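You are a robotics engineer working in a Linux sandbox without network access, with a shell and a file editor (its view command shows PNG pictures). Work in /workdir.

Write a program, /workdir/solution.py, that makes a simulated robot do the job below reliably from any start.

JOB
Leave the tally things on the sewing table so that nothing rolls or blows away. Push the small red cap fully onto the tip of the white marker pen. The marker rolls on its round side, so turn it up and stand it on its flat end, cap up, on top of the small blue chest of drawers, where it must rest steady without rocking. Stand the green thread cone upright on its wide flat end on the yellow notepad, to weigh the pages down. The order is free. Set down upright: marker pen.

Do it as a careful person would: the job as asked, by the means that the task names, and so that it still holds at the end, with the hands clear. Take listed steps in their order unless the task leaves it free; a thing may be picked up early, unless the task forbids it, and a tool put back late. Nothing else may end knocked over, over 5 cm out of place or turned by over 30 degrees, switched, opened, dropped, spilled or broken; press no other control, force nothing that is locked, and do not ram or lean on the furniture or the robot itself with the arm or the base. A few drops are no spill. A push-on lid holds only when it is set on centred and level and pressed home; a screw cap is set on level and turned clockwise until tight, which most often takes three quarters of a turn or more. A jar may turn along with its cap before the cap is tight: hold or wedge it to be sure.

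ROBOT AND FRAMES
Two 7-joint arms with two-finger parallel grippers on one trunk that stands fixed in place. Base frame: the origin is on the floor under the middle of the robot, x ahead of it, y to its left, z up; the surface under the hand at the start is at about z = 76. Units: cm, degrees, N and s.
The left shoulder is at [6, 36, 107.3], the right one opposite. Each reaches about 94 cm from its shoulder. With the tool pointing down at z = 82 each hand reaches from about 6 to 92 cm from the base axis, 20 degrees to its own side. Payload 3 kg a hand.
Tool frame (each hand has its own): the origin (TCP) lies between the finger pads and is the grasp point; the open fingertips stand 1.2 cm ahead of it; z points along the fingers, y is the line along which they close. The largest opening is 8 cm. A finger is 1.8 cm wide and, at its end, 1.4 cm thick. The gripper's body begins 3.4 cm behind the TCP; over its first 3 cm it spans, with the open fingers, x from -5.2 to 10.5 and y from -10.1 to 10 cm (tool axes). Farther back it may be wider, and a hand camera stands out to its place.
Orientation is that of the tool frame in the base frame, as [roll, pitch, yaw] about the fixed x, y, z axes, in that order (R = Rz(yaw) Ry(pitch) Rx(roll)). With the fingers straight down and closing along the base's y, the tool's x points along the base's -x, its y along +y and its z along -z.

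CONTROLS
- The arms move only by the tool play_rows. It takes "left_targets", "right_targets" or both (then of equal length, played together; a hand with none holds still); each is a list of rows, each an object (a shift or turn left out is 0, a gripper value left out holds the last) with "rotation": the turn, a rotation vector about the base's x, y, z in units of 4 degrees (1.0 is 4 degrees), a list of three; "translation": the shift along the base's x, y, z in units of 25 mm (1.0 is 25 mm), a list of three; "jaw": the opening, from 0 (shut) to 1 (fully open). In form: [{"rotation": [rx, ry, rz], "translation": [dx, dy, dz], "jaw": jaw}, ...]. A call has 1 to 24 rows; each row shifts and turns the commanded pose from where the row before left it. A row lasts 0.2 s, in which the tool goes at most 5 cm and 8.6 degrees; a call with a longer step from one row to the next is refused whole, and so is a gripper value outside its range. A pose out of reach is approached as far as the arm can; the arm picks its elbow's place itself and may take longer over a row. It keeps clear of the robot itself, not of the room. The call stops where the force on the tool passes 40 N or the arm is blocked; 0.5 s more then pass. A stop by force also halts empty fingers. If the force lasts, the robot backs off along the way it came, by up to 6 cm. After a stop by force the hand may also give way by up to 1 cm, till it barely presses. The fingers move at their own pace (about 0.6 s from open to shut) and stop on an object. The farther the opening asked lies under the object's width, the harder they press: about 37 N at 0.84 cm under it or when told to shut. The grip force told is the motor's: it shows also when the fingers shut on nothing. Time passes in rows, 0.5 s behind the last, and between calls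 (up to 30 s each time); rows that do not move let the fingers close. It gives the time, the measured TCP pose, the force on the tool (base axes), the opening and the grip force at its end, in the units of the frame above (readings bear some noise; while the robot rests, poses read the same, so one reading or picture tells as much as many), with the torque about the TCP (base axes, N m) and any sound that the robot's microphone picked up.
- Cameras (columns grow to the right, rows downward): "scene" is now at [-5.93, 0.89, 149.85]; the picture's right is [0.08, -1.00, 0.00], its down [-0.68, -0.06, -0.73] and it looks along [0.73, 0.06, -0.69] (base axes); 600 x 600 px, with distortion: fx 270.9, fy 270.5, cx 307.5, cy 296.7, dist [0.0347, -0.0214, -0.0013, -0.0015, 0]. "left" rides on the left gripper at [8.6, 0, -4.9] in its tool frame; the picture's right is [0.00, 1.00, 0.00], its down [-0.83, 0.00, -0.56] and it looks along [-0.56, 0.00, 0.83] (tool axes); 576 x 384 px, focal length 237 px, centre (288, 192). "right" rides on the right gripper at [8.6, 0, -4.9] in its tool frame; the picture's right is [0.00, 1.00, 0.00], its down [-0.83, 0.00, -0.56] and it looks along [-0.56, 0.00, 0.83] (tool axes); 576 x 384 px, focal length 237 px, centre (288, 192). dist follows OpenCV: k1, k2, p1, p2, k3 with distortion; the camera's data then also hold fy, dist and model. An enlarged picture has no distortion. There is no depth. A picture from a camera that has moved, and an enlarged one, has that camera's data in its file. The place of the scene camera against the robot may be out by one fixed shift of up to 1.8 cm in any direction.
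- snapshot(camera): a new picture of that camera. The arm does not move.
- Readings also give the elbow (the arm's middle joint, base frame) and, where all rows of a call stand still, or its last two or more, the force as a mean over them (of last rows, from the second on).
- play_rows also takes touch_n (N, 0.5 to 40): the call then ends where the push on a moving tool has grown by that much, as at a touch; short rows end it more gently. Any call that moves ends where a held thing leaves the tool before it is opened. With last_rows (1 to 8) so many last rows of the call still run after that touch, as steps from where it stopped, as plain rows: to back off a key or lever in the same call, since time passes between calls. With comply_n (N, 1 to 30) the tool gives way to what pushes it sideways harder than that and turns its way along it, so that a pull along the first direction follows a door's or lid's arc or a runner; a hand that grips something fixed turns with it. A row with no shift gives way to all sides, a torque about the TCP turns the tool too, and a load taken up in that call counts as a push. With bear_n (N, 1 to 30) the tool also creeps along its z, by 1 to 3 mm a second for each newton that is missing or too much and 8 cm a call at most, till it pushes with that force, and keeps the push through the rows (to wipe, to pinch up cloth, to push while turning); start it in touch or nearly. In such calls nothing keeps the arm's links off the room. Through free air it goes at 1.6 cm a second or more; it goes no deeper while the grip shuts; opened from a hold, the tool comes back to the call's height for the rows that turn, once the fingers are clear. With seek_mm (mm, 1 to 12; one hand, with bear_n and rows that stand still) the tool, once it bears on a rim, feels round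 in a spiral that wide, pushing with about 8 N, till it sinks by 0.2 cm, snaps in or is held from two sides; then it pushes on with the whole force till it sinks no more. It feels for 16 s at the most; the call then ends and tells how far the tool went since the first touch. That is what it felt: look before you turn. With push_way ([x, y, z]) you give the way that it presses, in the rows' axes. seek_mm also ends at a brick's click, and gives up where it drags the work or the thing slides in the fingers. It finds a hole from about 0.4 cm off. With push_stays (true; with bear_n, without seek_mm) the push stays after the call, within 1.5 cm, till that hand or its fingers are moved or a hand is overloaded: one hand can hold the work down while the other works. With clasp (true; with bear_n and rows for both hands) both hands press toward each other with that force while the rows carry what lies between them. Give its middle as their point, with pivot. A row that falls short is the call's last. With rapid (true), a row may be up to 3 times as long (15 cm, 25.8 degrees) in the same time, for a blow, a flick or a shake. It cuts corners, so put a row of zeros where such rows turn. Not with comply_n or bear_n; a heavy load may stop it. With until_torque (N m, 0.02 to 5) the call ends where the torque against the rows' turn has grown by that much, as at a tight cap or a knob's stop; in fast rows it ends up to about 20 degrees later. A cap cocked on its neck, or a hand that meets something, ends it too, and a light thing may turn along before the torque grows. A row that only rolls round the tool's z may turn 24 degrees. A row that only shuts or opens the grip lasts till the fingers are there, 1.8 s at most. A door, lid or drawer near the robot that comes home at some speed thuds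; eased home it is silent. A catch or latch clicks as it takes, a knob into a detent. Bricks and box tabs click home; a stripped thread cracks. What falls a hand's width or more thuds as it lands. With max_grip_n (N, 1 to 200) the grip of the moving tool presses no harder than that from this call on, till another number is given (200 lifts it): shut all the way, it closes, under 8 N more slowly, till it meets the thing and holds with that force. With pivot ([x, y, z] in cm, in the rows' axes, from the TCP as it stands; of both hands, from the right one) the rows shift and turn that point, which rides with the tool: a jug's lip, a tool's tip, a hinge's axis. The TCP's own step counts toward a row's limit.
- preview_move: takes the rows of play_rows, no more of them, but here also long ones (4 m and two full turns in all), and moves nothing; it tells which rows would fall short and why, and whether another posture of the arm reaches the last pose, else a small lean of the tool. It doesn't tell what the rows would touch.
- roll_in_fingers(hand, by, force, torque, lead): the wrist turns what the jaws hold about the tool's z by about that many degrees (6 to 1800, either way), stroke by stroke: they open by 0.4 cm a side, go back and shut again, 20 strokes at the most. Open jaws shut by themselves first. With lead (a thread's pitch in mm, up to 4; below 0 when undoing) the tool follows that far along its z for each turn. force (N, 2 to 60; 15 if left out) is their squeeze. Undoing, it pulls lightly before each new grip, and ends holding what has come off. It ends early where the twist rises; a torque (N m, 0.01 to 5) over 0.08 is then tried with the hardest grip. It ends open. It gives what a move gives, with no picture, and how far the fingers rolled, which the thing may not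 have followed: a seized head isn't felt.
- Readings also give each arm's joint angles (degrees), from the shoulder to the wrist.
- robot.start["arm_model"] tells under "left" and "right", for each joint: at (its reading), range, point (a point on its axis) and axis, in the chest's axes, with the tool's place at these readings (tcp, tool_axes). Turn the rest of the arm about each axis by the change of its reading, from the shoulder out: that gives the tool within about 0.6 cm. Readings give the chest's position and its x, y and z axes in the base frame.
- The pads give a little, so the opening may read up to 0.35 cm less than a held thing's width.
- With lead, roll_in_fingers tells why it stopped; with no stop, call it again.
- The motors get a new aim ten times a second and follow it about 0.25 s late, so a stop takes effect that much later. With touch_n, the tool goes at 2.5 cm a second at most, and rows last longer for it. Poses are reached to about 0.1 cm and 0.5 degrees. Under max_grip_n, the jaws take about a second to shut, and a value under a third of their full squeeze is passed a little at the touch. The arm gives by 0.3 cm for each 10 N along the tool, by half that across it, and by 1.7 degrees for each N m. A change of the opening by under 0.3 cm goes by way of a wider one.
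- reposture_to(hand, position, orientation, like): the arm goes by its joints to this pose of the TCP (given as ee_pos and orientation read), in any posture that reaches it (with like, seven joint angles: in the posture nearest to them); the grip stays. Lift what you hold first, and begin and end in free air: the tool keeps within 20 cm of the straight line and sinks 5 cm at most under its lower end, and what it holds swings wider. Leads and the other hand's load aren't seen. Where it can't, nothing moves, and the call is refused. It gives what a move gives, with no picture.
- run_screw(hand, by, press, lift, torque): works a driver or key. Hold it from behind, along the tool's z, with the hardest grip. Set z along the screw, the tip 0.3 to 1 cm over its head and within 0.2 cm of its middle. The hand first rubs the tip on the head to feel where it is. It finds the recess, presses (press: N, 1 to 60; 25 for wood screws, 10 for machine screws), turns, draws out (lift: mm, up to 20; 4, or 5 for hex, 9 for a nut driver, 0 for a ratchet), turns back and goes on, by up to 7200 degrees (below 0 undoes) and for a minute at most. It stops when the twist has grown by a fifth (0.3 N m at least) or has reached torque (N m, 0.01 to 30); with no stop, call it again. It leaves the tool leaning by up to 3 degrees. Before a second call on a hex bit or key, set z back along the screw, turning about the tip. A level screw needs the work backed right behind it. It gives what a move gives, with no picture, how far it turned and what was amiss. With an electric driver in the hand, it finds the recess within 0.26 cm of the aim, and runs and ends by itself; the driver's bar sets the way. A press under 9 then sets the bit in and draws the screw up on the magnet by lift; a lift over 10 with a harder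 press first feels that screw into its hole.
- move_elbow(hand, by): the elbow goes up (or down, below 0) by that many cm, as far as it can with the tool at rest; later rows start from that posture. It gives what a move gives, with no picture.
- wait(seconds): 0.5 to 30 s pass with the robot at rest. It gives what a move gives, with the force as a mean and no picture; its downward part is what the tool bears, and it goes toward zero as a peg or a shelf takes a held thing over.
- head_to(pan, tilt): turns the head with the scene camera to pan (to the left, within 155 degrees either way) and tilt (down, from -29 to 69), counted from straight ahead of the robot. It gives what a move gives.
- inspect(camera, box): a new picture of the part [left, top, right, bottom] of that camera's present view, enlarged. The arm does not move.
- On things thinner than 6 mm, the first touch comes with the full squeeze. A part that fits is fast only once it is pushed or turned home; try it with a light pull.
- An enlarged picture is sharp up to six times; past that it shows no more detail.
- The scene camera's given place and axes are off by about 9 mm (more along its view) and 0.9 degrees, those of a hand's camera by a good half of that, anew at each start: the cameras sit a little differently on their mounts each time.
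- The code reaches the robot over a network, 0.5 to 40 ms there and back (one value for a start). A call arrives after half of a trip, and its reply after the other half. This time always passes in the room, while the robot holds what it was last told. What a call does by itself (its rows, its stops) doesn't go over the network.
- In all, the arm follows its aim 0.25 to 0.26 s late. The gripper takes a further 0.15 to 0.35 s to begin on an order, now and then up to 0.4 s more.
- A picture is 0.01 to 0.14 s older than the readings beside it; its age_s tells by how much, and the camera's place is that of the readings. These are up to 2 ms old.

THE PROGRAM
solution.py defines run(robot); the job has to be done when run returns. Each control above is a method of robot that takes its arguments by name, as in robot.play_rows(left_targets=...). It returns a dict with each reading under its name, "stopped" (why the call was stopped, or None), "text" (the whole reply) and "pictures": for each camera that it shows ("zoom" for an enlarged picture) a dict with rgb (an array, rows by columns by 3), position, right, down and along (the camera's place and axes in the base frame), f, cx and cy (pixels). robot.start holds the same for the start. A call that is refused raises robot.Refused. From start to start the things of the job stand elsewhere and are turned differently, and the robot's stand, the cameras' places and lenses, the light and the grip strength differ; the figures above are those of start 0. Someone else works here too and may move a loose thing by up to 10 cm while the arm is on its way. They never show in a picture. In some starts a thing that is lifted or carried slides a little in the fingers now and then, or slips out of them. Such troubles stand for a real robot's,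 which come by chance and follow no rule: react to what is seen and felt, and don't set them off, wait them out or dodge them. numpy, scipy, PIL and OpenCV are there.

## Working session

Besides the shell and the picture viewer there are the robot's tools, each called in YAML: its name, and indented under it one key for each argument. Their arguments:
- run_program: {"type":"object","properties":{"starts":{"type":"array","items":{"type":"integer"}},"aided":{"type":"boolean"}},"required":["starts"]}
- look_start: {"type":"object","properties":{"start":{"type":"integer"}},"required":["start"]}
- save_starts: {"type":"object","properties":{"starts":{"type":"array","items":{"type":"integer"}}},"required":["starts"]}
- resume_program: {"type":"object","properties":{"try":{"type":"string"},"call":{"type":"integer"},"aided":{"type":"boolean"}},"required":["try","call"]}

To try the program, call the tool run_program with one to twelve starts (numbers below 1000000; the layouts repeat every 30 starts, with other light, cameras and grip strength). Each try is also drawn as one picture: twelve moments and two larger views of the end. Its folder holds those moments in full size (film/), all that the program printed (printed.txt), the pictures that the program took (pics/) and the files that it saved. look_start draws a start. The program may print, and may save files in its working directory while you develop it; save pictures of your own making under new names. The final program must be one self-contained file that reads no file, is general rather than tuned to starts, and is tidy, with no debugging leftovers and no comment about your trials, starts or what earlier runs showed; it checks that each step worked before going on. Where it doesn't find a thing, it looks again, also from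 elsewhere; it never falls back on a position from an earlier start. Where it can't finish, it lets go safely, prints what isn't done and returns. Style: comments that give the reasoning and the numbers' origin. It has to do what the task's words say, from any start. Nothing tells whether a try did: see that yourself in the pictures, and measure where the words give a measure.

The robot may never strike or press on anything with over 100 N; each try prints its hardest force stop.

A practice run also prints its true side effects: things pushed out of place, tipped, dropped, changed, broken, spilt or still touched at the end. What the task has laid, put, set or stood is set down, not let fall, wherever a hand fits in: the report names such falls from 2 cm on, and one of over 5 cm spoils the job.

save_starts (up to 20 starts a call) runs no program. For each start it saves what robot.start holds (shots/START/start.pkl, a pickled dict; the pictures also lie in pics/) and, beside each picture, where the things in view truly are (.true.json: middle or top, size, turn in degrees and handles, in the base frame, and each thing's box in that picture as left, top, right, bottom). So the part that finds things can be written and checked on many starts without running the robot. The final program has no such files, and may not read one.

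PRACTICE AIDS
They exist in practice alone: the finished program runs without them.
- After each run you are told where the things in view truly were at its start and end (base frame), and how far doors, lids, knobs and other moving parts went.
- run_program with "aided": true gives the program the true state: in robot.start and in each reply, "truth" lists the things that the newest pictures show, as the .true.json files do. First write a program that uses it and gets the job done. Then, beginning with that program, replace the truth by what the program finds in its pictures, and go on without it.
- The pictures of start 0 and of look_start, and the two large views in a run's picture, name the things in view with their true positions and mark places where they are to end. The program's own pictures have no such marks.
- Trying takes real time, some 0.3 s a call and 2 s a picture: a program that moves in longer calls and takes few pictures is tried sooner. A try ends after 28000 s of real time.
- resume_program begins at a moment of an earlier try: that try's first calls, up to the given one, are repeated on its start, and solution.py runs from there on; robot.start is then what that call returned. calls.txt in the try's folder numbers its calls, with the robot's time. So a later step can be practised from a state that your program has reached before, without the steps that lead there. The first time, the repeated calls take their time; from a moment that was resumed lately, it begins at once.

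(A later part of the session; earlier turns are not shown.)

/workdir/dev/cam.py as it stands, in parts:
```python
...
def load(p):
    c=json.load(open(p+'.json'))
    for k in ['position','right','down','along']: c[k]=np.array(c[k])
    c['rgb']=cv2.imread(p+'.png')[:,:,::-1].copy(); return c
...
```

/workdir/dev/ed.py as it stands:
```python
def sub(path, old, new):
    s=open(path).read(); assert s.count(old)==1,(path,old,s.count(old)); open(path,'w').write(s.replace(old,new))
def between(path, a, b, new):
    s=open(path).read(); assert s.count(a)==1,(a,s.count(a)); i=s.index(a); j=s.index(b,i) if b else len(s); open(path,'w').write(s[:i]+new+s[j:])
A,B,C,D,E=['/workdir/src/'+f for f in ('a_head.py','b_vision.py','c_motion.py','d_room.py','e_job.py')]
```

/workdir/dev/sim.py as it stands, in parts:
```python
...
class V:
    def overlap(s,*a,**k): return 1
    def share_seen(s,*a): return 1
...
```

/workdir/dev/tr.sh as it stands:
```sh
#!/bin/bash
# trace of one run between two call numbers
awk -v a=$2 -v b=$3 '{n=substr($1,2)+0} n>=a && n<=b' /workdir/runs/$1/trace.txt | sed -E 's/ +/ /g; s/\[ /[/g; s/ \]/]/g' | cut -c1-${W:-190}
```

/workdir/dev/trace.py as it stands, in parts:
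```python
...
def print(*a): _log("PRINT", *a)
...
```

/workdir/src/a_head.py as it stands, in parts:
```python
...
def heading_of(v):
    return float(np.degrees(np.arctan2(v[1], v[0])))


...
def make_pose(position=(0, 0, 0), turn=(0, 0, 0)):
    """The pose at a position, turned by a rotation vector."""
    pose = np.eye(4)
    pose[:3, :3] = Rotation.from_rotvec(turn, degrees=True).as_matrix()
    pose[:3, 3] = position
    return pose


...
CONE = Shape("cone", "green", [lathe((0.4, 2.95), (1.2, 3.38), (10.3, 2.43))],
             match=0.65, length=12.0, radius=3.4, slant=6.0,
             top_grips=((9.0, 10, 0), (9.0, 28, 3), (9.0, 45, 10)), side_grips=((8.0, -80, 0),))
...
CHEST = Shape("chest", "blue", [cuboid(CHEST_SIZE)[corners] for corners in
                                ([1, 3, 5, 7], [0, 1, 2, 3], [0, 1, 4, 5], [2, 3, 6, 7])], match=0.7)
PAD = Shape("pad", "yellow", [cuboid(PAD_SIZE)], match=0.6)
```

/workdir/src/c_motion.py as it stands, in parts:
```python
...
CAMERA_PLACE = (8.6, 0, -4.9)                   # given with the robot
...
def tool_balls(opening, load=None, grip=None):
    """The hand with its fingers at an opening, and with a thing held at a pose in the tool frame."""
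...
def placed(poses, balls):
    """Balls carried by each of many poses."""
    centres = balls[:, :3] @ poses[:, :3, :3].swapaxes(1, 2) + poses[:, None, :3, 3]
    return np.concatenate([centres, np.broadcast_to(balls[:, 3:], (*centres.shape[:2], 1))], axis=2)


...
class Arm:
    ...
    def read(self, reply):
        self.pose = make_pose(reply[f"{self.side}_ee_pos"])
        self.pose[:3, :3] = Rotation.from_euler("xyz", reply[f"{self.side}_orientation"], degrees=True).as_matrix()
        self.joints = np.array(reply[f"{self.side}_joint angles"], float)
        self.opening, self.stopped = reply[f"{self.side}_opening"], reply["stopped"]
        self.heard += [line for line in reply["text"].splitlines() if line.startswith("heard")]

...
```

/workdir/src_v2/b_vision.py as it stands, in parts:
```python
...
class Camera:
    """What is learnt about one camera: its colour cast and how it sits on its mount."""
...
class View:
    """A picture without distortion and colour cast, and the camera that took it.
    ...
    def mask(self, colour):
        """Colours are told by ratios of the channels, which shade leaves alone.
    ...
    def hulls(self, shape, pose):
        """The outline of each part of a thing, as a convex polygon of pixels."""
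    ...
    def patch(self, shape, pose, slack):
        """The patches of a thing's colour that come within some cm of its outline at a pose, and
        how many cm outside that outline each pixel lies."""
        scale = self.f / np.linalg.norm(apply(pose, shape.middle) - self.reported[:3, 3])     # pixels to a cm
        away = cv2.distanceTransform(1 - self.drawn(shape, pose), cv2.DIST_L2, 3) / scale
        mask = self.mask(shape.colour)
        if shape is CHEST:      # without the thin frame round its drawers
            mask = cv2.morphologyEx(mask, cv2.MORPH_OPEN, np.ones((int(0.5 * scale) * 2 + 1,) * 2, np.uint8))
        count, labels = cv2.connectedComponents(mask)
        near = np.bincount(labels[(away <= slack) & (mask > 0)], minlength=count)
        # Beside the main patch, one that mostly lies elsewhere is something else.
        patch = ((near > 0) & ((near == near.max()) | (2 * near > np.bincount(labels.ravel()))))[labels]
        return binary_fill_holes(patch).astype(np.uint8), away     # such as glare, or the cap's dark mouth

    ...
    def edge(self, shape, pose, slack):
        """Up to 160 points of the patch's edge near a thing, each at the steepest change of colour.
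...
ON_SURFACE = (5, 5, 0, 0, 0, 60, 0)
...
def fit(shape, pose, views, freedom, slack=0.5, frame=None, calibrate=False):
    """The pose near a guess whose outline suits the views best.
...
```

```bash
cd /workdir && cat > /tmp/padv.py <<'E'
import sys,json,cv2,numpy as np
src=''.join(open(f'/workdir/src/{n}.py').read() for n in ('a_head','b_vision'))
exec(src)
out=[]
d='/workdir/runs/037_start43/pics/'
import glob
print(sorted(glob.glob(d+'04*'))[:30])
def pic(f):
    j=json.load(open(f[:-4]+'.json')); j['rgb']=cv2.imread(f)[...,::-1].copy(); return j
cam=Camera(pic(d+'000_right.png')); print(cam.gain)
for n in ('048','054','060'):
    p=pic(d+n+'_right.png'); v=View(p,cam)
    true=make_pose((81.9,-23.2,76),(0,0,7))
    im=p['rgb'].copy()
    for h in v.hulls(PAD,true): cv2.polylines(im,[h.astype(np.int32)],True,(255,0,255),1)
    m=np.dstack([v.mask('yellow')*255]*3)
    out.append(np.vstack([im,m]))
cv2.imwrite('/tmp/padv.png',np.hstack(out)[...,::-1])
E
python3 /tmp/padv.py
```

```text
['/workdir/runs/037_start43/pics/040_right.json', '/workdir/runs/037_start43/pics/040_right.png', '/workdir/runs/037_start43/pics/042_right.json', '/workdir/runs/037_start43/pics/042_right.png', '/workdir/runs/037_start43/pics/045_right.json', '/workdir/runs/037_start43/pics/045_right.png', '/workdir/runs/037_start43/pics/048_right.json', '/workdir/runs/037_start43/pics/048_right.png']
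[1.01470588 1.00189394 0.98398836]
```

View /tmp/padv.png

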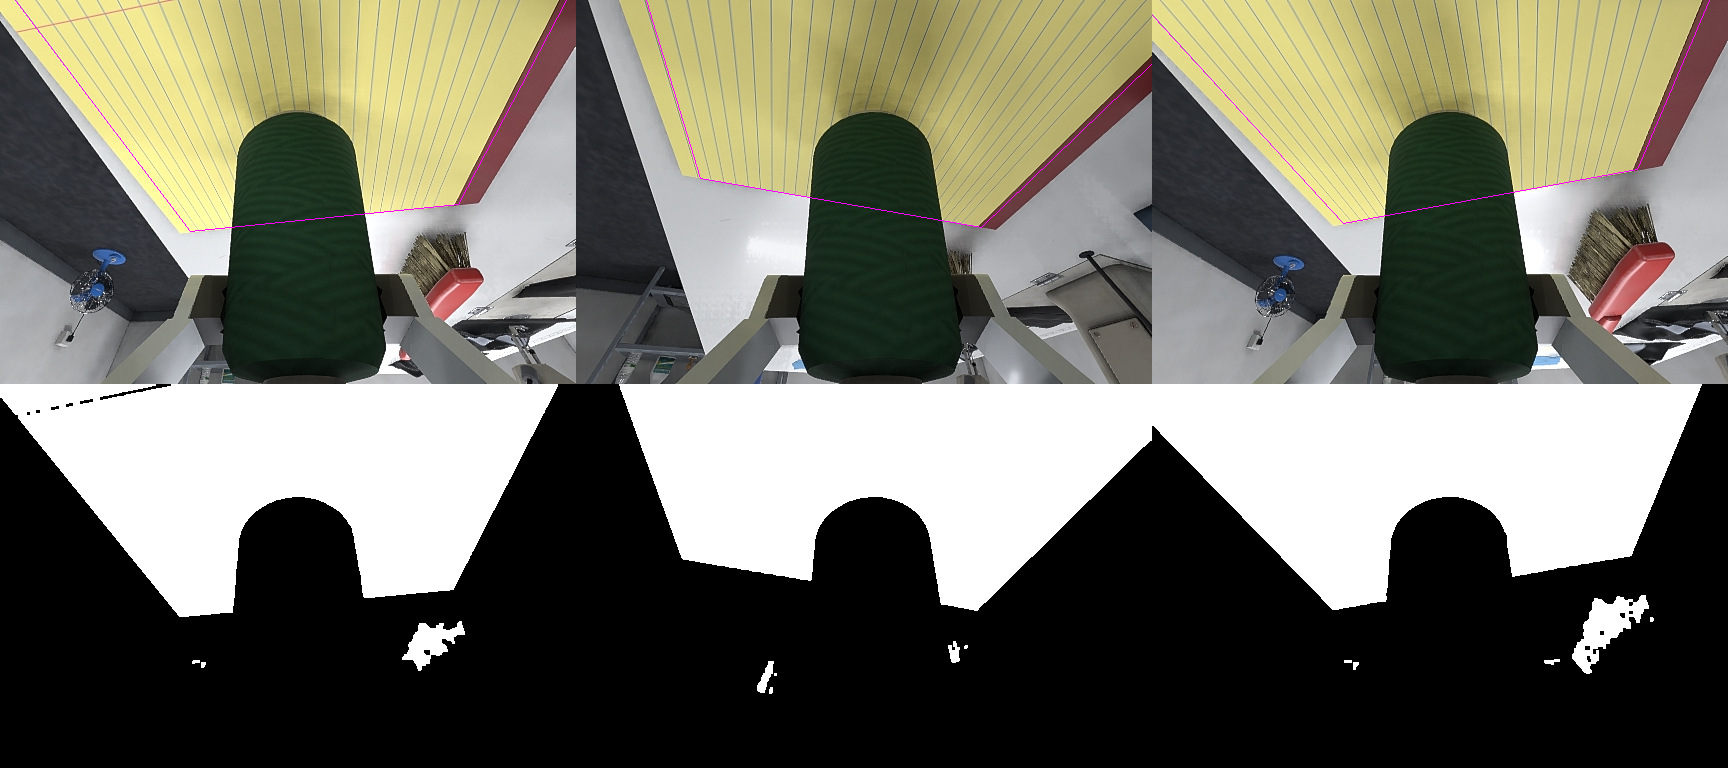

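```bash
cd /workdir && dev/tr.sh 037_start43 0 31 | cut -c1-200; cat runs/037_start43/pics/048_right.json; sed -n 38,44p runs/037_start43/calls.txt | cut -c1-200
```

```text
[2 0s] sight chest left [76.45 14.85 76.] z[0. 0. 1.] h176 iou 0.95 seen 1.01 | err [-0.35 0.35 0.] true tilt 0 yaw 175.0
[3 0s] sight pad left [82.94 -24.1 76.] z[0. 0. 1.] h7 iou 0.95 seen 1.01 | err [1.04 -0.9 0.] true tilt 0 yaw 7.0
[3 0s] sight cone left None
[4 0s] sight cap left [58.16 20.2 76.] z[0. 0. 1.] h-88 iou 0.97 seen 0.98 | err [0.16 0.4 0.08] true tilt 0 yaw 180.0
[5 0s] sight marker left [66.92 34.77 76.9] z[-0.82 -0.58 0.] h-145 iou 0.96 seen 1.02 | err [0.04 0.35 0.] true tilt 90 yaw 124.0
[7 0s] sight cone right [56.46 -30.35 76.] z[0. 0. 1.] h21 iou 0.97 seen 1.01 | err [-0.34 0.05 0.] true tilt 0 yaw 118.0
[8 14s] go left [31.96 39.88 109.88] z[0.17 0. -0.99] h180 [-1. -66. -7. 166. -6. 69. -3.] 1.9s
[9 16s] go right [50.47 -26.37 100.79] z[0.22 -0.14 -0.97] h146 [4. -15. 10. 149. -14. 37. 58.] 1.1s
[11 16s] sight cone right [56.63 -29.97 76.] z[0. 0. 1.] h27 iou 0.97 seen 1.01 | err [-0.17 0.43 0.] true tilt 0 yaw 118.0
[12 18s] go right [47.5 -31.19 96.38] z[0.5 0.05 -0.87] h-173 [8. -17. -8. 168. -25. -2. 18.] 1.2s
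[14 18s] sight cone right [56.17 -30.21 76.] z[0. 0. 1.] h29 iou 0.97 seen 1.01 | err [-0.63 0.19 0.] true tilt 0 yaw 118.0
[15 20s] go right [51.31 -35.12 100.8] z[0.18 0.19 -0.97] h-133 [49. -24. -52. 149. -12. 37. -39.] 1.5s
[17 20s] sight cone right [56.28 -30.58 76.] z[0. 0. 1.] h23 iou 0.97 seen 1.01 | err [-0.52 -0.18 0.] true tilt 0 yaw 118.0
[18 22s] go right [52.73 -31.08 94.51] z[0.25 0.03 -0.97] h-174 [42. -7. -38. 152. -11. 20. 8.] 1.2s
[20 22s] sight cone right [56.32 -30.17 76.] z[0. 0. 1.] h22 iou 0.96 seen 1.01 | err [-0.48 0.23 0.] true tilt 0 yaw 118.0
[20 22s] mount [-0.43 0.12 0.79 0.07 0.06 0.39]
[21 25s] go right [67.28 -26.56 108.13] z[0.26 0.04 -0.97] h-171 [44. 6. -36. 116. 5. 45. -3.] 1.6s
[23 25s] sight pad right [82.38 -24.43 76.] z[0. 0. 1.] h6 iou 0.97 seen 1.01 | err [0.48 -1.23 0.] true tilt 0 yaw 7.0
[24 27s] go right [51.51 -30.84 98.2] z[0.27 0.03 -0.96] h-174 [39. -16. -35. 153. -20. 26. 14.] 1.5s
[26 27s] sight cone right [56.81 -30.52 76.] z[0. 0. 1.] h27 iou 0.97 seen 1.01 | err [0.01 -0.12 0.] true tilt 0 yaw 118.0
[27 31s] go right [55.39 -30.6 93.1] z[0.17 -0. -0.99] h177 [44. 1. -38. 144. -1. 25. 11.] 2.4s
[29 31s] sight cone right [56.83 -30.47 76.] z[0. 0. 1.] h25 iou 0.97 seen 1.01 | err [0.03 -0.07 0.] true tilt 0 yaw 118.0
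{"position": [73.03, -24.27, 92.12], "right": [0.0355, 0.9994, 0.0023], "down": [0.7081, -0.0267, 0.7056], "along": [0.7052, -0.0235, -0.7086], "f": 236.8, "cx": 288.0, "cy": 192.0, "age_s": 0.031}38 40.7 s play_rows
39 40.7 s snapshot
40 53.3 s play_rows
41 53.3 s snapshot
42 55.1 s play_rows
43 57.0 s play_rows
44 57.0 s snapshot
```

```bash
cd /workdir && cat > /tmp/padv2.py <<'E'
import sys,json,cv2,numpy as np
src=''.join(open(f'/workdir/src/{n}.py').read() for n in ('a_head','b_vision','c_motion'))
exec(src)
np.set_printoptions(precision=2,suppress=True)
out=[]
d='/workdir/runs/037_start43/pics/'
def pic(f):
    j=json.load(open(f[:-4]+'.json')); j['rgb']=cv2.imread(f)[...,::-1].copy(); return j
cam=Camera(pic(d+'000_right.png')); cam.mount=np.array([-0.43,0.12,0.79,0.07,0.06,0.39])
known=make_pose((82.38,-24.43,76),(0,0,6.3))
for n in ('048','054','060'):
    p=pic(d+n+'_right.png')
    v0=View(p,cam)
    tool=v0.reported.copy()
    Rt=np.array([[0,1,0],[-0.83,0,-0.56],[-0.56,0,0.83]]).T
    C=np.eye(4);C[:3,:3]=Rt;C[:3,3]=CAMERA_PLACE
    tool=tool@np.linalg.inv(C)
    grip=make_pose((1.72,-0.04,8.8),(0,191,0))
    balls=placed(tool[None],tool_balls(5.08,CONE,grip))[0]
    v=View(p,cam,balls)
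    e=v.edge(PAD,known,0.5)
    f=fit(PAD,known,[v],ON_SURFACE)
    print(n,len(e),f[:3,3],heading_of(f[:3,0]),v.overlap(PAD,known,True),v.overlap(PAD,f,True),v.overlap(PAD,f),v.share_seen(PAD,f))
    im=p['rgb'].copy()
    im[v.clear==0]//=2
    for h in v.hulls(PAD,known): cv2.polylines(im,[h.astype(np.int32)],True,(255,0,255),1)
    for h in v.hulls(PAD,f): cv2.polylines(im,[h.astype(np.int32)],True,(0,0,255),1)
    for q in e: cv2.circle(im,tuple(int(x) for x in q),2,(255,0,0),-1)
    out.append(im)
cv2.imwrite('/tmp/padv.png',np.hstack(out)[...,::-1])
E
python3 /tmp/padv2.py
```

```text
048 149 [ 84.83 -24.12  76.  ] 6.3901227781671 0.9965016747301824 0.9476315628629057 0.944778920684444 0.7075943711882063
054 147 [ 82.06 -24.35  76.  ] 6.474023934089959 0.9900613929146538 0.9977087447465695 0.9977087447465695 0.26205322140305265
060 152 [ 82.05 -24.4   76.  ] 6.443624641260018 0.9943248728420736 0.9975378121702427 0.9975378121702427 0.2547694940205575
```

View /tmp/padv.png

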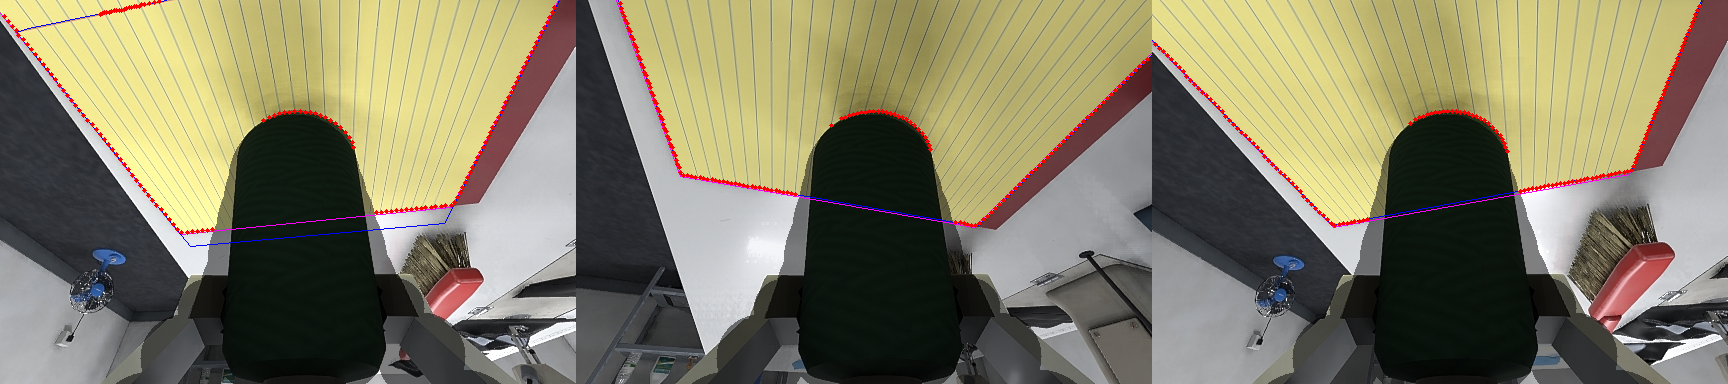

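```bash
cd /workdir && python3 - <<'E'
exec(open('dev/ed.py').read())
sub(B,'''        if shape is CHEST:      # without the thin frame round its drawers
            mask = cv2.morphologyEx(mask, cv2.MORPH_OPEN, np.ones((int(0.5 * scale) * 2 + 1,) * 2, np.uint8))
''','''        if not shape.radius:    # without the thin frame round the chest's drawers, or the pad's margin line
            change, half = (cv2.MORPH_OPEN, 0.5) if shape is CHEST else (cv2.MORPH_CLOSE, 0.25)
            mask = cv2.morphologyEx(mask, change, np.ones((int(half * scale) * 2 + 1,) * 2, np.uint8))
''')
E
python3 /tmp/padv2.py; ls dev; cat dev/build.sh; cat dev/ev.sh
```

```text
048 159 [ 82.05 -24.43  76.  ] 6.424496972427168 0.9933471830637582 0.9945017522568821 0.9945017522568821 0.46396875998911913
054 147 [ 82.06 -24.36  76.  ] 6.4746215041495665 0.9878864717622987 0.9968401627948128 0.9968401627948128 0.26205016284722726
060 152 [ 82.05 -24.4   76.  ] 6.432960271095369 0.9929964982491246 0.995762233729109 0.995762233729109 0.2548308776157343
base.py
build.sh
cam.py
drops.py
ed.py
ev.sh
exp_hook.py
inhand.py
kin.py
lp.py
mont.py
pic.py
sim.py
t.py
t1.py
t2.py
t3.py
t4.py
t5.py
t6.py
tab.py
tr.sh
trace.py
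tv.py
why.py
#!/bin/bash
cd /workdir; cat src/[a-e]_*.py > solution.py
[ "$1" != final ] && cat dev/trace.py >> solution.py
[ "$1" == inject ] && echo "_INJECT = $2" >> solution.py
python3 -c "import ast;ast.parse(open('solution.py').read())"
#!/bin/bash
# short event list of the runs from a number on
cd /workdir/runs; for d in $(ls -d */ | awk -F_ -v a=$1 -v b=${2:-9999} '$1>=a && $1<=b'); do echo "== $d"; grep -E "PRINT|TRUTH|STOP|END" $d/trace.txt | grep -v "held thing left" | sed -E 's/ +/ /g; s/\[ /[/g; s/ \]/]/g; s/PRINT //; s/Trying again: /! /; s/\.0\b//g' | cut -c1-${W:-150}; done
```

```bash
cd /workdir && dev/build.sh && grep -c _INJECT solution.py && tail -2 solution.py | cut -c1-120 && OMP_NUM_THREADS=1 timeout 550 python3 dev/sim.py 3 2>&1 | tail -5
```

```text
5
            _state["redone"].add(sh); s.stood.discard(sh); _log("PRINT injected redo", sh.name)
_wrap(Job, "leave_standing", _redo)
3 [True, True] ['cone@10', 'mark@78', 'cap@20'] cone len 26 top 10 edge 8 | mark len 39 top 21 edge 9 | cap len 42 top 31 edge 7 15s
```

run_program:
  starts: [330,331,332,333,334,335,336,337,338,339,340,343]
  aided: false

```text
start 330: the program ran to its end; ended at 215 s after 167 calls; force stops 0; side effects: none; picture: runs/038_start330/film.png
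truly, at the start (base frame, cm): marker pen middle [61.8, 25.9, 76.9], turned 124.0 degrees; small parts chest middle [79.3, 28.1, 82.1], turned -99.0 degrees; green thread cone middle [54.9, -26.2, 82.0], turned -90.0 degrees; tally pad middle [77.0, -28.2, 76.4], turned 179.0 degrees; marker cap middle [58.0, 14.8, 78.3], turned -180.0 degrees; red thread cone middle [73.5, -9.0, 89.0], turned -180.0 degrees; upper parts drawer middle [79.2, 27.4, 83.7], slid to 0.0 (shut 0.0, open 11.0); handwheel middle [88.3, 14.5, 96.2], turned to 0.0 degrees (shut 0.0, open 360.0); speed dial middle [93.9, 18.6, 103.7], turned to 0.0 degrees (shut -90.0, open 90.0); lower parts drawer middle [79.2, 27.4, 77.9], slid to 0.0 (shut 0.0, open 11.0); bobbin winder latch middle [93.3, 11.9, 102.0], turned to -35.0 degrees (shut -35.0, open 10.0); stitch length dial middle [96.5, 20.7, 92.8], turned to -15.0 degrees (shut -105.0, open 105.0)
truly, at the end (base frame, cm): marker pen middle [78.8, 26.7, 94.3], turned -115.0 degrees; small parts chest middle [79.3, 28.1, 82.1], turned -99.0 degrees; green thread cone middle [77.4, -27.0, 82.8], turned -45.0 degrees; tally pad middle [77.0, -28.2, 76.4], turned 179.0 degrees
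truly, parts that move: upper parts drawer slides from 0 (shut) to 110 (open) mm: 0 at the start, 0 to 0 on the way, 0 at the end; handwheel turns from 0 (shut) to 360 (open) degrees: 0 at the start, 0 to 0 on the way, 0 at the end; speed dial turns from -90 (shut) to 90 (open) degrees: 0 at the start, 0 to 0 on the way, 0 at the end; lower parts drawer slides from 0 (shut) to 110 (open) mm: 0 at the start, 0 to 0 on the way, 0 at the end; bobbin winder latch turns from -35 (shut) to 10 (open) degrees: -35 at the start, -35 to -35 on the way, -35 at the end; stitch length dial turns from -105 (shut) to 105 (open) degrees: -15 at the start, -15 to -15 on the way, -15 at the end; reverse lever turns from 0 (shut) to 25 (open) degrees: -0 at the start, -0 to -0 on the way, -0 at the end; stitch button slides from 0 (shut) to 3 (open) mm: -0 at the start, -0 to -0 on the way, -0 at the end

start 331: the program ran to its end; ended at 311 s after 235 calls; force stops 0; side effects: none; picture: runs/038_start331/film.png
truly, at the start (base frame, cm): marker pen middle [61.9, 30.9, 76.9], turned 124.0 degrees; small parts chest middle [78.5, 12.6, 82.1], turned 126.0 degrees; green thread cone middle [55.0, -27.3, 82.0], turned -87.0 degrees; tally pad middle [81.7, -22.1, 76.4], turned -177.0 degrees; marker cap middle [58.0, 19.8, 78.3], turned 180.0 degrees; red thread cone middle [73.5, -4.0, 89.0], turned 180.0 degrees; upper parts drawer middle [78.1, 13.2, 83.7], slid to 0.0 (shut 0.0, open 11.0); handwheel middle [88.3, 19.5, 96.2], turned to 0.0 degrees (shut 0.0, open 360.0); lower parts drawer middle [78.1, 13.2, 77.9], slid to 0.0 (shut 0.0, open 11.0); bobbin winder latch middle [93.3, 16.9, 102.0], turned to -35.0 degrees (shut -35.0, open 10.0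); bobbin winder spindle middle [96.5, 17.4, 101.4], turned to 0.0 degrees (shut 0.0, open 360.0); stitch length dial middle [96.5, 25.6, 92.8], turned to -15.0 degrees (shut -105.0, open 105.0); reverse lever middle [96.3, 26.0, 86.8], turned to -0.0 degrees (shut 0.0, open 25.0)
truly, at the end (base frame, cm): marker pen middle [78.6, 12.2, 94.3], turned -84.0 degrees; small parts chest middle [78.5, 12.6, 82.1], turned 126.0 degrees; green thread cone middle [82.0, -21.0, 82.8], turned -42.0 degrees; tally pad middle [81.7, -22.1, 76.4], turned -177.0 degrees
truly, parts that move: upper parts drawer slides from 0 (shut) to 110 (open) mm: 0 at the start, 0 to 0 on the way, 0 at the end; handwheel turns from 0 (shut) to 360 (open) degrees: 0 at the start, 0 to 0 on the way, 0 at the end; lower parts drawer slides from 0 (shut) to 110 (open) mm: 0 at the start, 0 to 0 on the way, 0 at the end; bobbin winder latch turns from -35 (shut) to 10 (open) degrees: -35 at the start, -35 to -35 on the way, -35 at the end; bobbin winder spindle turns from 0 (shut) to 360 (open) degrees: 0 at the start, 0 to 0 on the way, 0 at the end; stitch length dial turns from -105 (shut) to 105 (open) degrees: -15 at the start, -15 to -15 on the way, -15 at the end; reverse lever turns from 0 (shut) to 25 (open) degrees: -0 at the start, -0 to -0 on the way, -0 at the end; speed dial turns from -90 (shut) to 90 (open) degrees: 0 at the start, 0 to 0 on the way, 0 at the end

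start 332: the program ran to its end; ended at 229 s after 161 calls; force stops 0; side effects: none; picture: runs/038_start332/film.png
truly, at the start (base frame, cm): marker pen middle [66.9, 25.9, 76.9], turned 124.0 degrees; small parts chest middle [83.1, 5.2, 82.1], turned -179.0 degrees; green thread cone middle [62.7, -40.8, 82.0], turned -163.0 degrees; tally pad middle [94.3, -33.2, 76.4], turned -175.0 degrees; red thread cone middle [78.5, -9.0, 89.0], turned 180.0 degrees; marker cap middle [63.0, 14.8, 78.3], turned 180.0 degrees; upper parts drawer middle [82.4, 5.2, 83.7], slid to 0.0 (shut 0.0, open 11.0); handwheel middle [93.3, 14.5, 96.2], turned to 0.0 degrees (shut 0.0, open 360.0); lower parts drawer middle [82.4, 5.2, 77.9], slid to 0.0 (shut 0.0, open 11.0)
truly, at the end (base frame, cm): marker pen middle [82.9, 5.1, 94.3], turned -70.0 degrees; small parts chest middle [83.1, 5.2, 82.1], turned -179.0 degrees; green thread cone middle [94.8, -31.9, 82.8], turned -136.0 degrees; tally pad middle [94.3, -33.2, 76.4], turned -175.0 degrees
truly, parts that move: upper parts drawer slides from 0 (shut) to 110 (open) mm: 0 at the start, 0 to 0 on the way, 0 at the end; handwheel turns from 0 (shut) to 360 (open) degrees: 0 at the start, 0 to 0 on the way, 0 at the end; lower parts drawer slides from 0 (shut) to 110 (open) mm: 0 at the start, 0 to 0 on the way, 0 at the end; stitch length dial turns from -105 (shut) to 105 (open) degrees: -15 at the start, -15 to -15 on the way, -15 at the end; reverse lever turns from 0 (shut) to 25 (open) degrees: -0 at the start, -0 to -0 on the way, -0 at the end; needle lamp switch turns from -40 (shut) to 40 (open) degrees: -40 at the start, -40 to -40 on the way, -40 at the end; bobbin winder latch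 turns from -35 (shut) to 10 (open) degrees: -35 at the start, -35 to -35 on the way, -35 at the end; bobbin winder spindle turns from 0 (shut) to 360 (open) degrees: 0 at the start, 0 to 0 on the way, 0 at the end

start 333: the program ran to its end; ended at 280 s after 209 calls; force stops 0; side effects: none; picture: runs/038_start333/film.png
truly, at the start (base frame, cm): marker pen middle [61.9, 35.9, 76.9], turned 124.0 degrees; small parts chest middle [79.4, 24.6, 82.1], turned 80.0 degrees; green thread cone middle [59.2, -25.9, 82.0], turned 170.0 degrees; tally pad middle [78.5, -18.4, 76.4], turned 13.0 degrees; red thread cone middle [73.5, 1.0, 89.0], turned 180.0 degrees; marker cap middle [58.0, 24.8, 78.3], turned 180.0 degrees; upper parts drawer middle [79.5, 25.3, 83.7], slid to 0.0 (shut 0.0, open 11.0); handwheel middle [88.3, 24.5, 96.2], turned to 0.0 degrees (shut 0.0, open 360.0); lower parts drawer middle [79.5, 25.3, 77.9], slid to 0.0 (shut 0.0, open 11.0)
truly, at the end (base frame, cm): marker pen middle [78.4, 25.6, 94.3], turned 150.0 degrees; small parts chest middle [79.4, 24.6, 82.1], turned 80.0 degrees; green thread cone middle [79.1, -19.3, 82.8], turned 148.0 degrees; tally pad middle [78.5, -18.4, 76.4], turned 13.0 degrees
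truly, parts that move: upper parts drawer slides from 0 (shut) to 110 (open) mm: 0 at the start, 0 to 0 on the way, 0 at the end; handwheel turns from 0 (shut) to 360 (open) degrees: 0 at the start, 0 to 0 on the way, 0 at the end; lower parts drawer slides from 0 (shut) to 110 (open) mm: 0 at the start, 0 to 0 on the way, 0 at the end; stitch length dial turns from -105 (shut) to 105 (open) degrees: -15 at the start, -15 to -15 on the way, -15 at the end; reverse lever turns from 0 (shut) to 25 (open) degrees: -0 at the start, -0 to -0 on the way, -0 at the end; speed dial turns from -90 (shut) to 90 (open) degrees: 0 at the start, 0 to 0 on the way, 0 at the end; bobbin winder latch turns from -35 (shut) to 10 (open) degrees: -35 at the start, -35 to -35 on the way, -35 at the end; bobbin winder spindle turns from 0 (shut) to 360 (open) degrees: 0 at the start, 0 to 0 on the way, 0 at the end

start 334: the program ran to its end; ended at 267 s after 197 calls; force stops 0; side effects: none; picture: runs/038_start334/film.png
truly, at the start (base frame, cm): marker pen middle [61.9, 30.9, 76.9], turned 124.0 degrees; small parts chest middle [81.9, 20.8, 82.1], turned -96.0 degrees; green thread cone middle [56.0, -16.7, 82.0], turned 17.0 degrees; tally pad middle [75.3, -28.9, 76.4], turned 5.0 degrees; red thread cone middle [73.5, -4.0, 89.0], turned 180.0 degrees; marker cap middle [58.0, 19.8, 78.3], turned 180.0 degrees; handwheel middle [88.3, 19.5, 96.2], turned to 0.0 degrees (shut 0.0, open 360.0); upper parts drawer middle [81.8, 20.0, 83.7], slid to 0.0 (shut 0.0, open 11.0); speed dial middle [93.9, 23.5, 103.7], turned to 0.0 degrees (shut -90.0, open 90.0); bobbin winder latch middle [93.3, 16.9, 102.0], turned to -35.0 degrees (shut -35.0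, open 10.0); lower parts drawer middle [81.8, 20.0, 77.9], slid to 0.0 (shut 0.0, open 11.0)
truly, at the end (base frame, cm): marker pen middle [79.9, 22.9, 94.3], turned -153.0 degrees; small parts chest middle [81.9, 20.8, 82.1], turned -96.0 degrees; green thread cone middle [75.6, -29.8, 82.8], turned 4.0 degrees; tally pad middle [75.3, -28.9, 76.4], turned 5.0 degrees
truly, parts that move: handwheel turns from 0 (shut) to 360 (open) degrees: 0 at the start, 0 to 0 on the way, 0 at the end; upper parts drawer slides from 0 (shut) to 110 (open) mm: 0 at the start, 0 to 0 on the way, 0 at the end; speed dial turns from -90 (shut) to 90 (open) degrees: 0 at the start, 0 to 0 on the way, 0 at the end; bobbin winder latch turns from -35 (shut) to 10 (open) degrees: -35 at the start, -35 to -35 on the way, -35 at the end; lower parts drawer slides from 0 (shut) to 110 (open) mm: 0 at the start, 0 to 0 on the way, 0 at the end; stitch length dial turns from -105 (shut) to 105 (open) degrees: -15 at the start, -15 to -15 on the way, -15 at the end; reverse lever turns from 0 (shut) to 25 (open) degrees: -0 at the start, -0 to -0 on the way, -0 at the end; needle lamp switch turns from -40 (shut) to 40 (open) degrees: -40 at the start, -40 to -40 on the way, -40 at the end

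start 335: the program ran to its end; ended at 242 s after 182 calls; force stops 0; side effects: none; picture: runs/038_start335/film.png
truly, at the start (base frame, cm): marker pen middle [61.9, 25.9, 76.9], turned 124.0 degrees; small parts chest middle [70.5, 8.1, 82.1], turned -1.0 degrees; green thread cone middle [60.0, -22.6, 82.0], turned -90.0 degrees; tally pad middle [85.7, -32.7, 76.4], turned 71.0 degrees; handwheel middle [88.3, 14.5, 96.2], turned to 0.0 degrees (shut 0.0, open 360.0); speed dial middle [93.9, 18.5, 103.7], turned to 0.0 degrees (shut -90.0, open 90.0); marker cap middle [58.0, 14.8, 78.3], turned 180.0 degrees; red thread cone middle [73.5, -9.0, 89.0], turned 180.0 degrees; bobbin winder latch middle [93.3, 11.9, 102.0], turned to -35.0 degrees (shut -35.0, open 10.0); stitch length dial middle [96.5, 20.6, 92.8], turned to -15.0 degrees (shut -105.0, open 105.0); reverse lever middle [96.3, 21.0, 86.8], turned to -0.0 degrees (shut 0.0, open 25.0)
truly, at the end (base frame, cm): marker pen middle [68.7, 11.0, 94.3], turned -140.0 degrees; small parts chest middle [70.5, 8.1, 82.1], turned -1.0 degrees; green thread cone middle [87.0, -32.9, 82.8], turned -88.0 degrees; tally pad middle [85.7, -32.7, 76.4], turned 71.0 degrees
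truly, parts that move: handwheel turns from 0 (shut) to 360 (open) degrees: 0 at the start, 0 to 0 on the way, 0 at the end; speed dial turns from -90 (shut) to 90 (open) degrees: 0 at the start, 0 to 0 on the way, 0 at the end; bobbin winder latch turns from -35 (shut) to 10 (open) degrees: -35 at the start, -35 to -35 on the way, -35 at the end; stitch length dial turns from -105 (shut) to 105 (open) degrees: -15 at the start, -15 to -15 on the way, -15 at the end; reverse lever turns from 0 (shut) to 25 (open) degrees: -0 at the start, -0 to -0 on the way, -0 at the end; bobbin winder spindle turns from 0 (shut) to 360 (open) degrees: 0 at the start, 0 to 0 on the way, 0 at the end; upper parts drawer slides from 0 (shut) to 110 (open) mm: 0 at the start, 0 to 0 on the way, 0 at the end

start 336: the program ran to its end; ended at 269 s after 215 calls; force stops 0; side effects: none; picture: runs/038_start336/film.png
truly, at the start (base frame, cm): marker pen middle [66.8, 25.9, 76.9], turned 124.0 degrees; small parts chest middle [82.9, 10.3, 82.1], turned 5.0 degrees; green thread cone middle [62.8, -33.6, 82.0], turned -168.0 degrees; tally pad middle [86.7, -31.6, 76.4], turned 180.0 degrees; red thread cone middle [78.5, -9.0, 89.0], turned -180.0 degrees; marker cap middle [63.0, 14.8, 78.3], turned -180.0 degrees; handwheel middle [93.3, 14.5, 96.2], turned to 0.0 degrees (shut 0.0, open 360.0); speed dial middle [98.9, 18.6, 103.7], turned to 0.0 degrees (shut -90.0, open 90.0); bobbin winder latch middle [98.3, 11.9, 102.0], turned to -35.0 degrees (shut -35.0, open 10.0); bobbin winder spindle middle [101.5, 12.4, 101.4], turned to 0.0 degrees (shut 0.0, open 360.0)
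truly, at the end (base frame, cm): marker pen middle [83.1, 10.1, 94.3], turned -103.0 degrees; small parts chest middle [82.9, 10.3, 82.1], turned 5.0 degrees; green thread cone middle [87.2, -30.4, 82.8], turned -142.0 degrees; tally pad middle [86.7, -31.6, 76.4], turned 180.0 degrees
truly, parts that move: handwheel turns from 0 (shut) to 360 (open) degrees: 0 at the start, 0 to 0 on the way, 0 at the end; speed dial turns from -90 (shut) to 90 (open) degrees: 0 at the start, 0 to 0 on the way, 0 at the end; bobbin winder latch turns from -35 (shut) to 10 (open) degrees: -35 at the start, -35 to -35 on the way, -35 at the end; bobbin winder spindle turns from 0 (shut) to 360 (open) degrees: 0 at the start, 0 to 0 on the way, 0 at the end; stitch length dial turns from -105 (shut) to 105 (open) degrees: -15 at the start, -15 to -15 on the way, -15 at the end; reverse lever turns from 0 (shut) to 25 (open) degrees: -0 at the start, -0 to -0 on the way, -0 at the end; upper parts drawer slides from 0 (shut) to 110 (open) mm: 0 at the start, 0 to 0 on the way, 0 at the end; needle lamp switch turns from -40 (shut) to 40 (open) degrees: -40 at the start, -40 to -40 on the way, -40 at the end

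start 337: the program ran to its end; ended at 211 s after 163 calls; force stops 0; side effects: none; picture: runs/038_start337/film.png
truly, at the start (base frame, cm): marker pen middle [61.9, 25.9, 76.9], turned 124.0 degrees; small parts chest middle [80.4, 26.8, 82.1], turned -19.0 degrees; green thread cone middle [55.3, -21.8, 82.0], turned -85.0 degrees; tally pad middle [77.4, -36.1, 76.4], turned 98.0 degrees; marker cap middle [58.0, 14.8, 78.3], turned 180.0 degrees; handwheel middle [88.3, 14.5, 96.2], turned to 0.0 degrees (shut 0.0, open 360.0); red thread cone middle [73.5, -9.0, 89.0], turned 180.0 degrees; bobbin winder latch middle [93.3, 11.9, 102.0], turned to -35.0 degrees (shut -35.0, open 10.0); stitch length dial middle [96.5, 20.6, 92.8], turned to -15.0 degrees (shut -105.0, open 105.0); reverse lever middle [96.3, 21.0, 86.8], turned to -0.0 degrees (shut 0.0, open 25.0)
truly, at the end (base frame, cm): marker pen middle [80.8, 25.5, 94.3], turned -113.0 degrees; small parts chest middle [80.4, 26.8, 82.1], turned -19.0 degrees; green thread cone middle [78.7, -35.9, 82.8], turned -93.0 degrees; tally pad middle [77.4, -36.1, 76.4], turned 98.0 degrees
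truly, parts that move: handwheel turns from 0 (shut) to 360 (open) degrees: 0 at the start, 0 to 0 on the way, 0 at the end; bobbin winder latch turns from -35 (shut) to 10 (open) degrees: -35 at the start, -35 to -35 on the way, -35 at the end; stitch length dial turns from -105 (shut) to 105 (open) degrees: -15 at the start, -15 to -15 on the way, -15 at the end; reverse lever turns from 0 (shut) to 25 (open) degrees: -0 at the start, -0 to -0 on the way, -0 at the end; lower parts drawer slides from 0 (shut) to 110 (open) mm: 0 at the start, 0 to 0 on the way, 0 at the end; speed dial turns from -90 (shut) to 90 (open) degrees: 0 at the start, 0 to 0 on the way, 0 at the end; bobbin winder spindle turns from 0 (shut) to 360 (open) degrees: 0 at the start, 0 to 0 on the way, 0 at the end; stitch button slides from 0 (shut) to 3 (open) mm: -0 at the start, -0 to -0 on the way, -0 at the end

start 338: the program ran to its end; ended at 209 s after 164 calls; force stops 0; side effects: none; picture: runs/038_start338/film.png
truly, at the start (base frame, cm): marker pen middle [61.9, 30.9, 76.9], turned 124.0 degrees; small parts chest middle [75.6, 13.1, 82.1], turned -67.0 degrees; green thread cone middle [58.7, -22.5, 82.0], turned 165.0 degrees; tally pad middle [78.3, -21.9, 76.4], turned 174.0 degrees; handwheel middle [88.3, 19.5, 96.2], turned to 0.0 degrees (shut 0.0, open 360.0); speed dial middle [93.9, 23.5, 103.7], turned to 0.0 degrees (shut -90.0, open 90.0); red thread cone middle [73.5, -4.0, 89.0], turned 180.0 degrees; marker cap middle [58.0, 19.8, 78.3], turned 180.0 degrees; bobbin winder latch middle [93.3, 16.9, 102.0], turned to -35.0 degrees (shut -35.0, open 10.0); upper parts drawer middle [75.9, 12.4, 83.7], slid to 0.0 (shut 0.0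, open 11.0); bobbin winder spindle middle [96.5, 17.4, 101.4], turned to 0.0 degrees (shut 0.0, open 360.0); stitch length dial middle [96.5, 25.6, 92.8], turned to -15.0 degrees (shut -105.0, open 105.0); lower parts drawer middle [75.9, 12.4, 77.9], slid to 0.0 (shut 0.0, open 11.0); reverse lever middle [96.3, 26.0, 86.8], turned to -0.0 degrees (shut 0.0, open 25.0)
truly, at the end (base frame, cm): marker pen middle [75.5, 13.2, 94.3], turned -95.0 degrees; small parts chest middle [75.6, 13.1, 82.1], turned -67.0 degrees; green thread cone middle [78.9, -20.7, 82.8], turned -161.0 degrees; tally pad middle [78.3, -21.9, 76.4], turned 174.0 degrees
truly, parts that move: handwheel turns from 0 (shut) to 360 (open) degrees: 0 at the start, 0 to 0 on the way, 0 at the end; speed dial turns from -90 (shut) to 90 (open) degrees: 0 at the start, 0 to 0 on the way, 0 at the end; bobbin winder latch turns from -35 (shut) to 10 (open) degrees: -35 at the start, -35 to -35 on the way, -35 at the end; upper parts drawer slides from 0 (shut) to 110 (open) mm: 0 at the start, 0 to 0 on the way, 0 at the end; bobbin winder spindle turns from 0 (shut) to 360 (open) degrees: 0 at the start, 0 to 0 on the way, 0 at the end; stitch length dial turns from -105 (shut) to 105 (open) degrees: -15 at the start, -15 to -15 on the way, -15 at the end; lower parts drawer slides from 0 (shut) to 110 (open) mm: 0 at the start, 0 to 0 on the way, 0 at the end; reverse lever turns from 0 (shut) to 25 (open) degrees: -0 at the start, -0 to -0 on the way, -0 at the end

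start 339: the program ran to its end; ended at 237 s after 173 calls; force stops 0; side effects: none; picture: runs/038_start339/film.png
truly, at the start (base frame, cm): marker pen middle [66.9, 30.9, 76.9], turned 124.0 degrees; small parts chest middle [85.0, 15.0, 82.1], turned -16.0 degrees; green thread cone middle [63.2, -25.9, 82.0], turned 117.0 degrees; tally pad middle [84.0, -24.2, 76.4], turned 16.0 degrees; marker cap middle [63.0, 19.8, 78.3], turned 180.0 degrees; handwheel middle [93.3, 19.5, 96.2], turned to 0.0 degrees (shut 0.0, open 360.0); red thread cone middle [78.5, -4.0, 89.0], turned 180.0 degrees; bobbin winder latch middle [98.3, 16.8, 102.0], turned to -35.0 degrees (shut -35.0, open 10.0); bobbin winder spindle middle [101.5, 17.4, 101.4], turned to 0.0 degrees (shut 0.0, open 360.0); stitch length dial middle [101.5, 25.6, 92.8], turned to -15.0 degrees (shut -105.0, open 105.0)
truly, at the end (base frame, cm): marker pen middle [85.3, 14.9, 94.3], turned -60.0 degrees; small parts chest middle [85.0, 15.0, 82.1], turned -16.0 degrees; green thread cone middle [84.6, -25.1, 82.8], turned 118.0 degrees; tally pad middle [84.0, -24.2, 76.4], turned 16.0 degrees
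truly, parts that move: handwheel turns from 0 (shut) to 360 (open) degrees: 0 at the start, 0 to 0 on the way, 0 at the end; bobbin winder latch turns from -35 (shut) to 10 (open) degrees: -35 at the start, -35 to -35 on the way, -35 at the end; bobbin winder spindle turns from 0 (shut) to 360 (open) degrees: 0 at the start, 0 to 0 on the way, 0 at the end; stitch length dial turns from -105 (shut) to 105 (open) degrees: -15 at the start, -15 to -15 on the way, -15 at the end; lower parts drawer slides from 0 (shut) to 110 (open) mm: 0 at the start, 0 to 0 on the way, 0 at the end; reverse lever turns from 0 (shut) to 25 (open) degrees: -0 at the start, -0 to -0 on the way, -0 at the end; speed dial turns from -90 (shut) to 90 (open) degrees: 0 at the start, 0 to 0 on the way, 0 at the end; needle lamp switch turns from -40 (shut) to 40 (open) degrees: -40 at the start, -40 to -40 on the way, -40 at the end

start 340: the program ran to its end; ended at 216 s after 163 calls; force stops 0; side effects: none; picture: runs/038_start340/film.png
truly, at the start (base frame, cm): marker pen middle [66.9, 30.9, 76.9], turned 124.0 degrees; small parts chest middle [83.9, 12.3, 82.1], turned 8.0 degrees; green thread cone middle [60.7, -22.1, 82.0], turned 121.0 degrees; tally pad middle [91.4, -25.0, 76.4], turned -81.0 degrees; marker cap middle [63.0, 19.8, 78.3], turned 180.0 degrees; handwheel middle [93.3, 19.5, 96.2], turned to 0.0 degrees (shut 0.0, open 360.0); red thread cone middle [78.5, -4.0, 89.0], turned 180.0 degrees; bobbin winder latch middle [98.3, 16.8, 102.0], turned to -35.0 degrees (shut -35.0, open 10.0)
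truly, at the end (base frame, cm): marker pen middle [82.8, 11.9, 94.3], turned -67.0 degrees; small parts chest middle [83.9, 12.3, 82.1], turned 8.0 degrees; green thread cone middle [91.0, -25.1, 82.8], turned 141.0 degrees; tally pad middle [91.4, -25.0, 76.4], turned -81.0 degrees
truly, parts that move: handwheel turns from 0 (shut) to 360 (open) degrees: 0 at the start, 0 to 0 on the way, 0 at the end; bobbin winder latch turns from -35 (shut) to 10 (open) degrees: -35 at the start, -35 to -35 on the way, -35 at the end; stitch length dial turns from -105 (shut) to 105 (open) degrees: -15 at the start, -15 to -15 on the way, -15 at the end; reverse lever turns from 0 (shut) to 25 (open) degrees: -0 at the start, -0 to -0 on the way, -0 at the end; bobbin winder spindle turns from 0 (shut) to 360 (open) degrees: 0 at the start, 0 to 0 on the way, 0 at the end; speed dial turns from -90 (shut) to 90 (open) degrees: 0 at the start, 0 to 0 on the way, 0 at the end; upper parts drawer slides from 0 (shut) to 110 (open) mm: 0 at the start, 0 to 0 on the way, 0 at the end; needle lamp switch turns from -40 (shut) to 40 (open) degrees: -40 at the start, -40 to -40 on the way, -40 at the end

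start 343: the program ran to its end; ended at 211 s after 159 calls; force stops 0; side effects: none; picture: runs/038_start343/film.png
truly, at the start (base frame, cm): marker pen middle [61.9, 30.9, 76.9], turned 124.0 degrees; small parts chest middle [76.8, 14.5, 82.1], turned 175.0 degrees; green thread cone middle [56.8, -30.4, 82.0], turned 118.0 degrees; tally pad middle [81.9, -23.2, 76.4], turned 7.0 degrees; red thread cone middle [73.5, -4.0, 89.0], turned 180.0 degrees; marker cap middle [58.0, 19.8, 78.3], turned 180.0 degrees; upper parts drawer middle [76.1, 14.5, 83.7], slid to 0.0 (shut 0.0, open 11.0); handwheel middle [88.3, 19.5, 96.2], turned to 0.0 degrees (shut 0.0, open 360.0); lower parts drawer middle [76.1, 14.5, 77.9], slid to 0.0 (shut 0.0, open 11.0)
truly, at the end (base frame, cm): marker pen middle [76.5, 14.4, 94.3], turned -87.0 degrees; small parts chest middle [76.8, 14.5, 82.1], turned 175.0 degrees; green thread cone middle [82.6, -24.1, 82.8], turned 111.0 degrees; tally pad middle [81.9, -23.2, 76.4], turned 7.0 degrees
truly, parts that move: upper parts drawer slides from 0 (shut) to 110 (open) mm: 0 at the start, 0 to 0 on the way, 0 at the end; handwheel turns from 0 (shut) to 360 (open) degrees: 0 at the start, 0 to 0 on the way, 0 at the end; lower parts drawer slides from 0 (shut) to 110 (open) mm: 0 at the start, 0 to 0 on the way, 0 at the end; stitch length dial turns from -105 (shut) to 105 (open) degrees: -15 at the start, -15 to -15 on the way, -15 at the end; reverse lever turns from 0 (shut) to 25 (open) degrees: -0 at the start, -0 to -0 on the way, -0 at the end; bobbin winder latch turns from -35 (shut) to 10 (open) degrees: -35 at the start, -35 to -35 on the way, -35 at the end; speed dial turns from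 -90 (shut) to 90 (open) degrees: 0 at the start, 0 to 0 on the way, 0 at the end; bobbin winder spindle turns from 0 (shut) to 360 (open) degrees: 0 at the start, 0 to 0 on the way, 0 at the end
```

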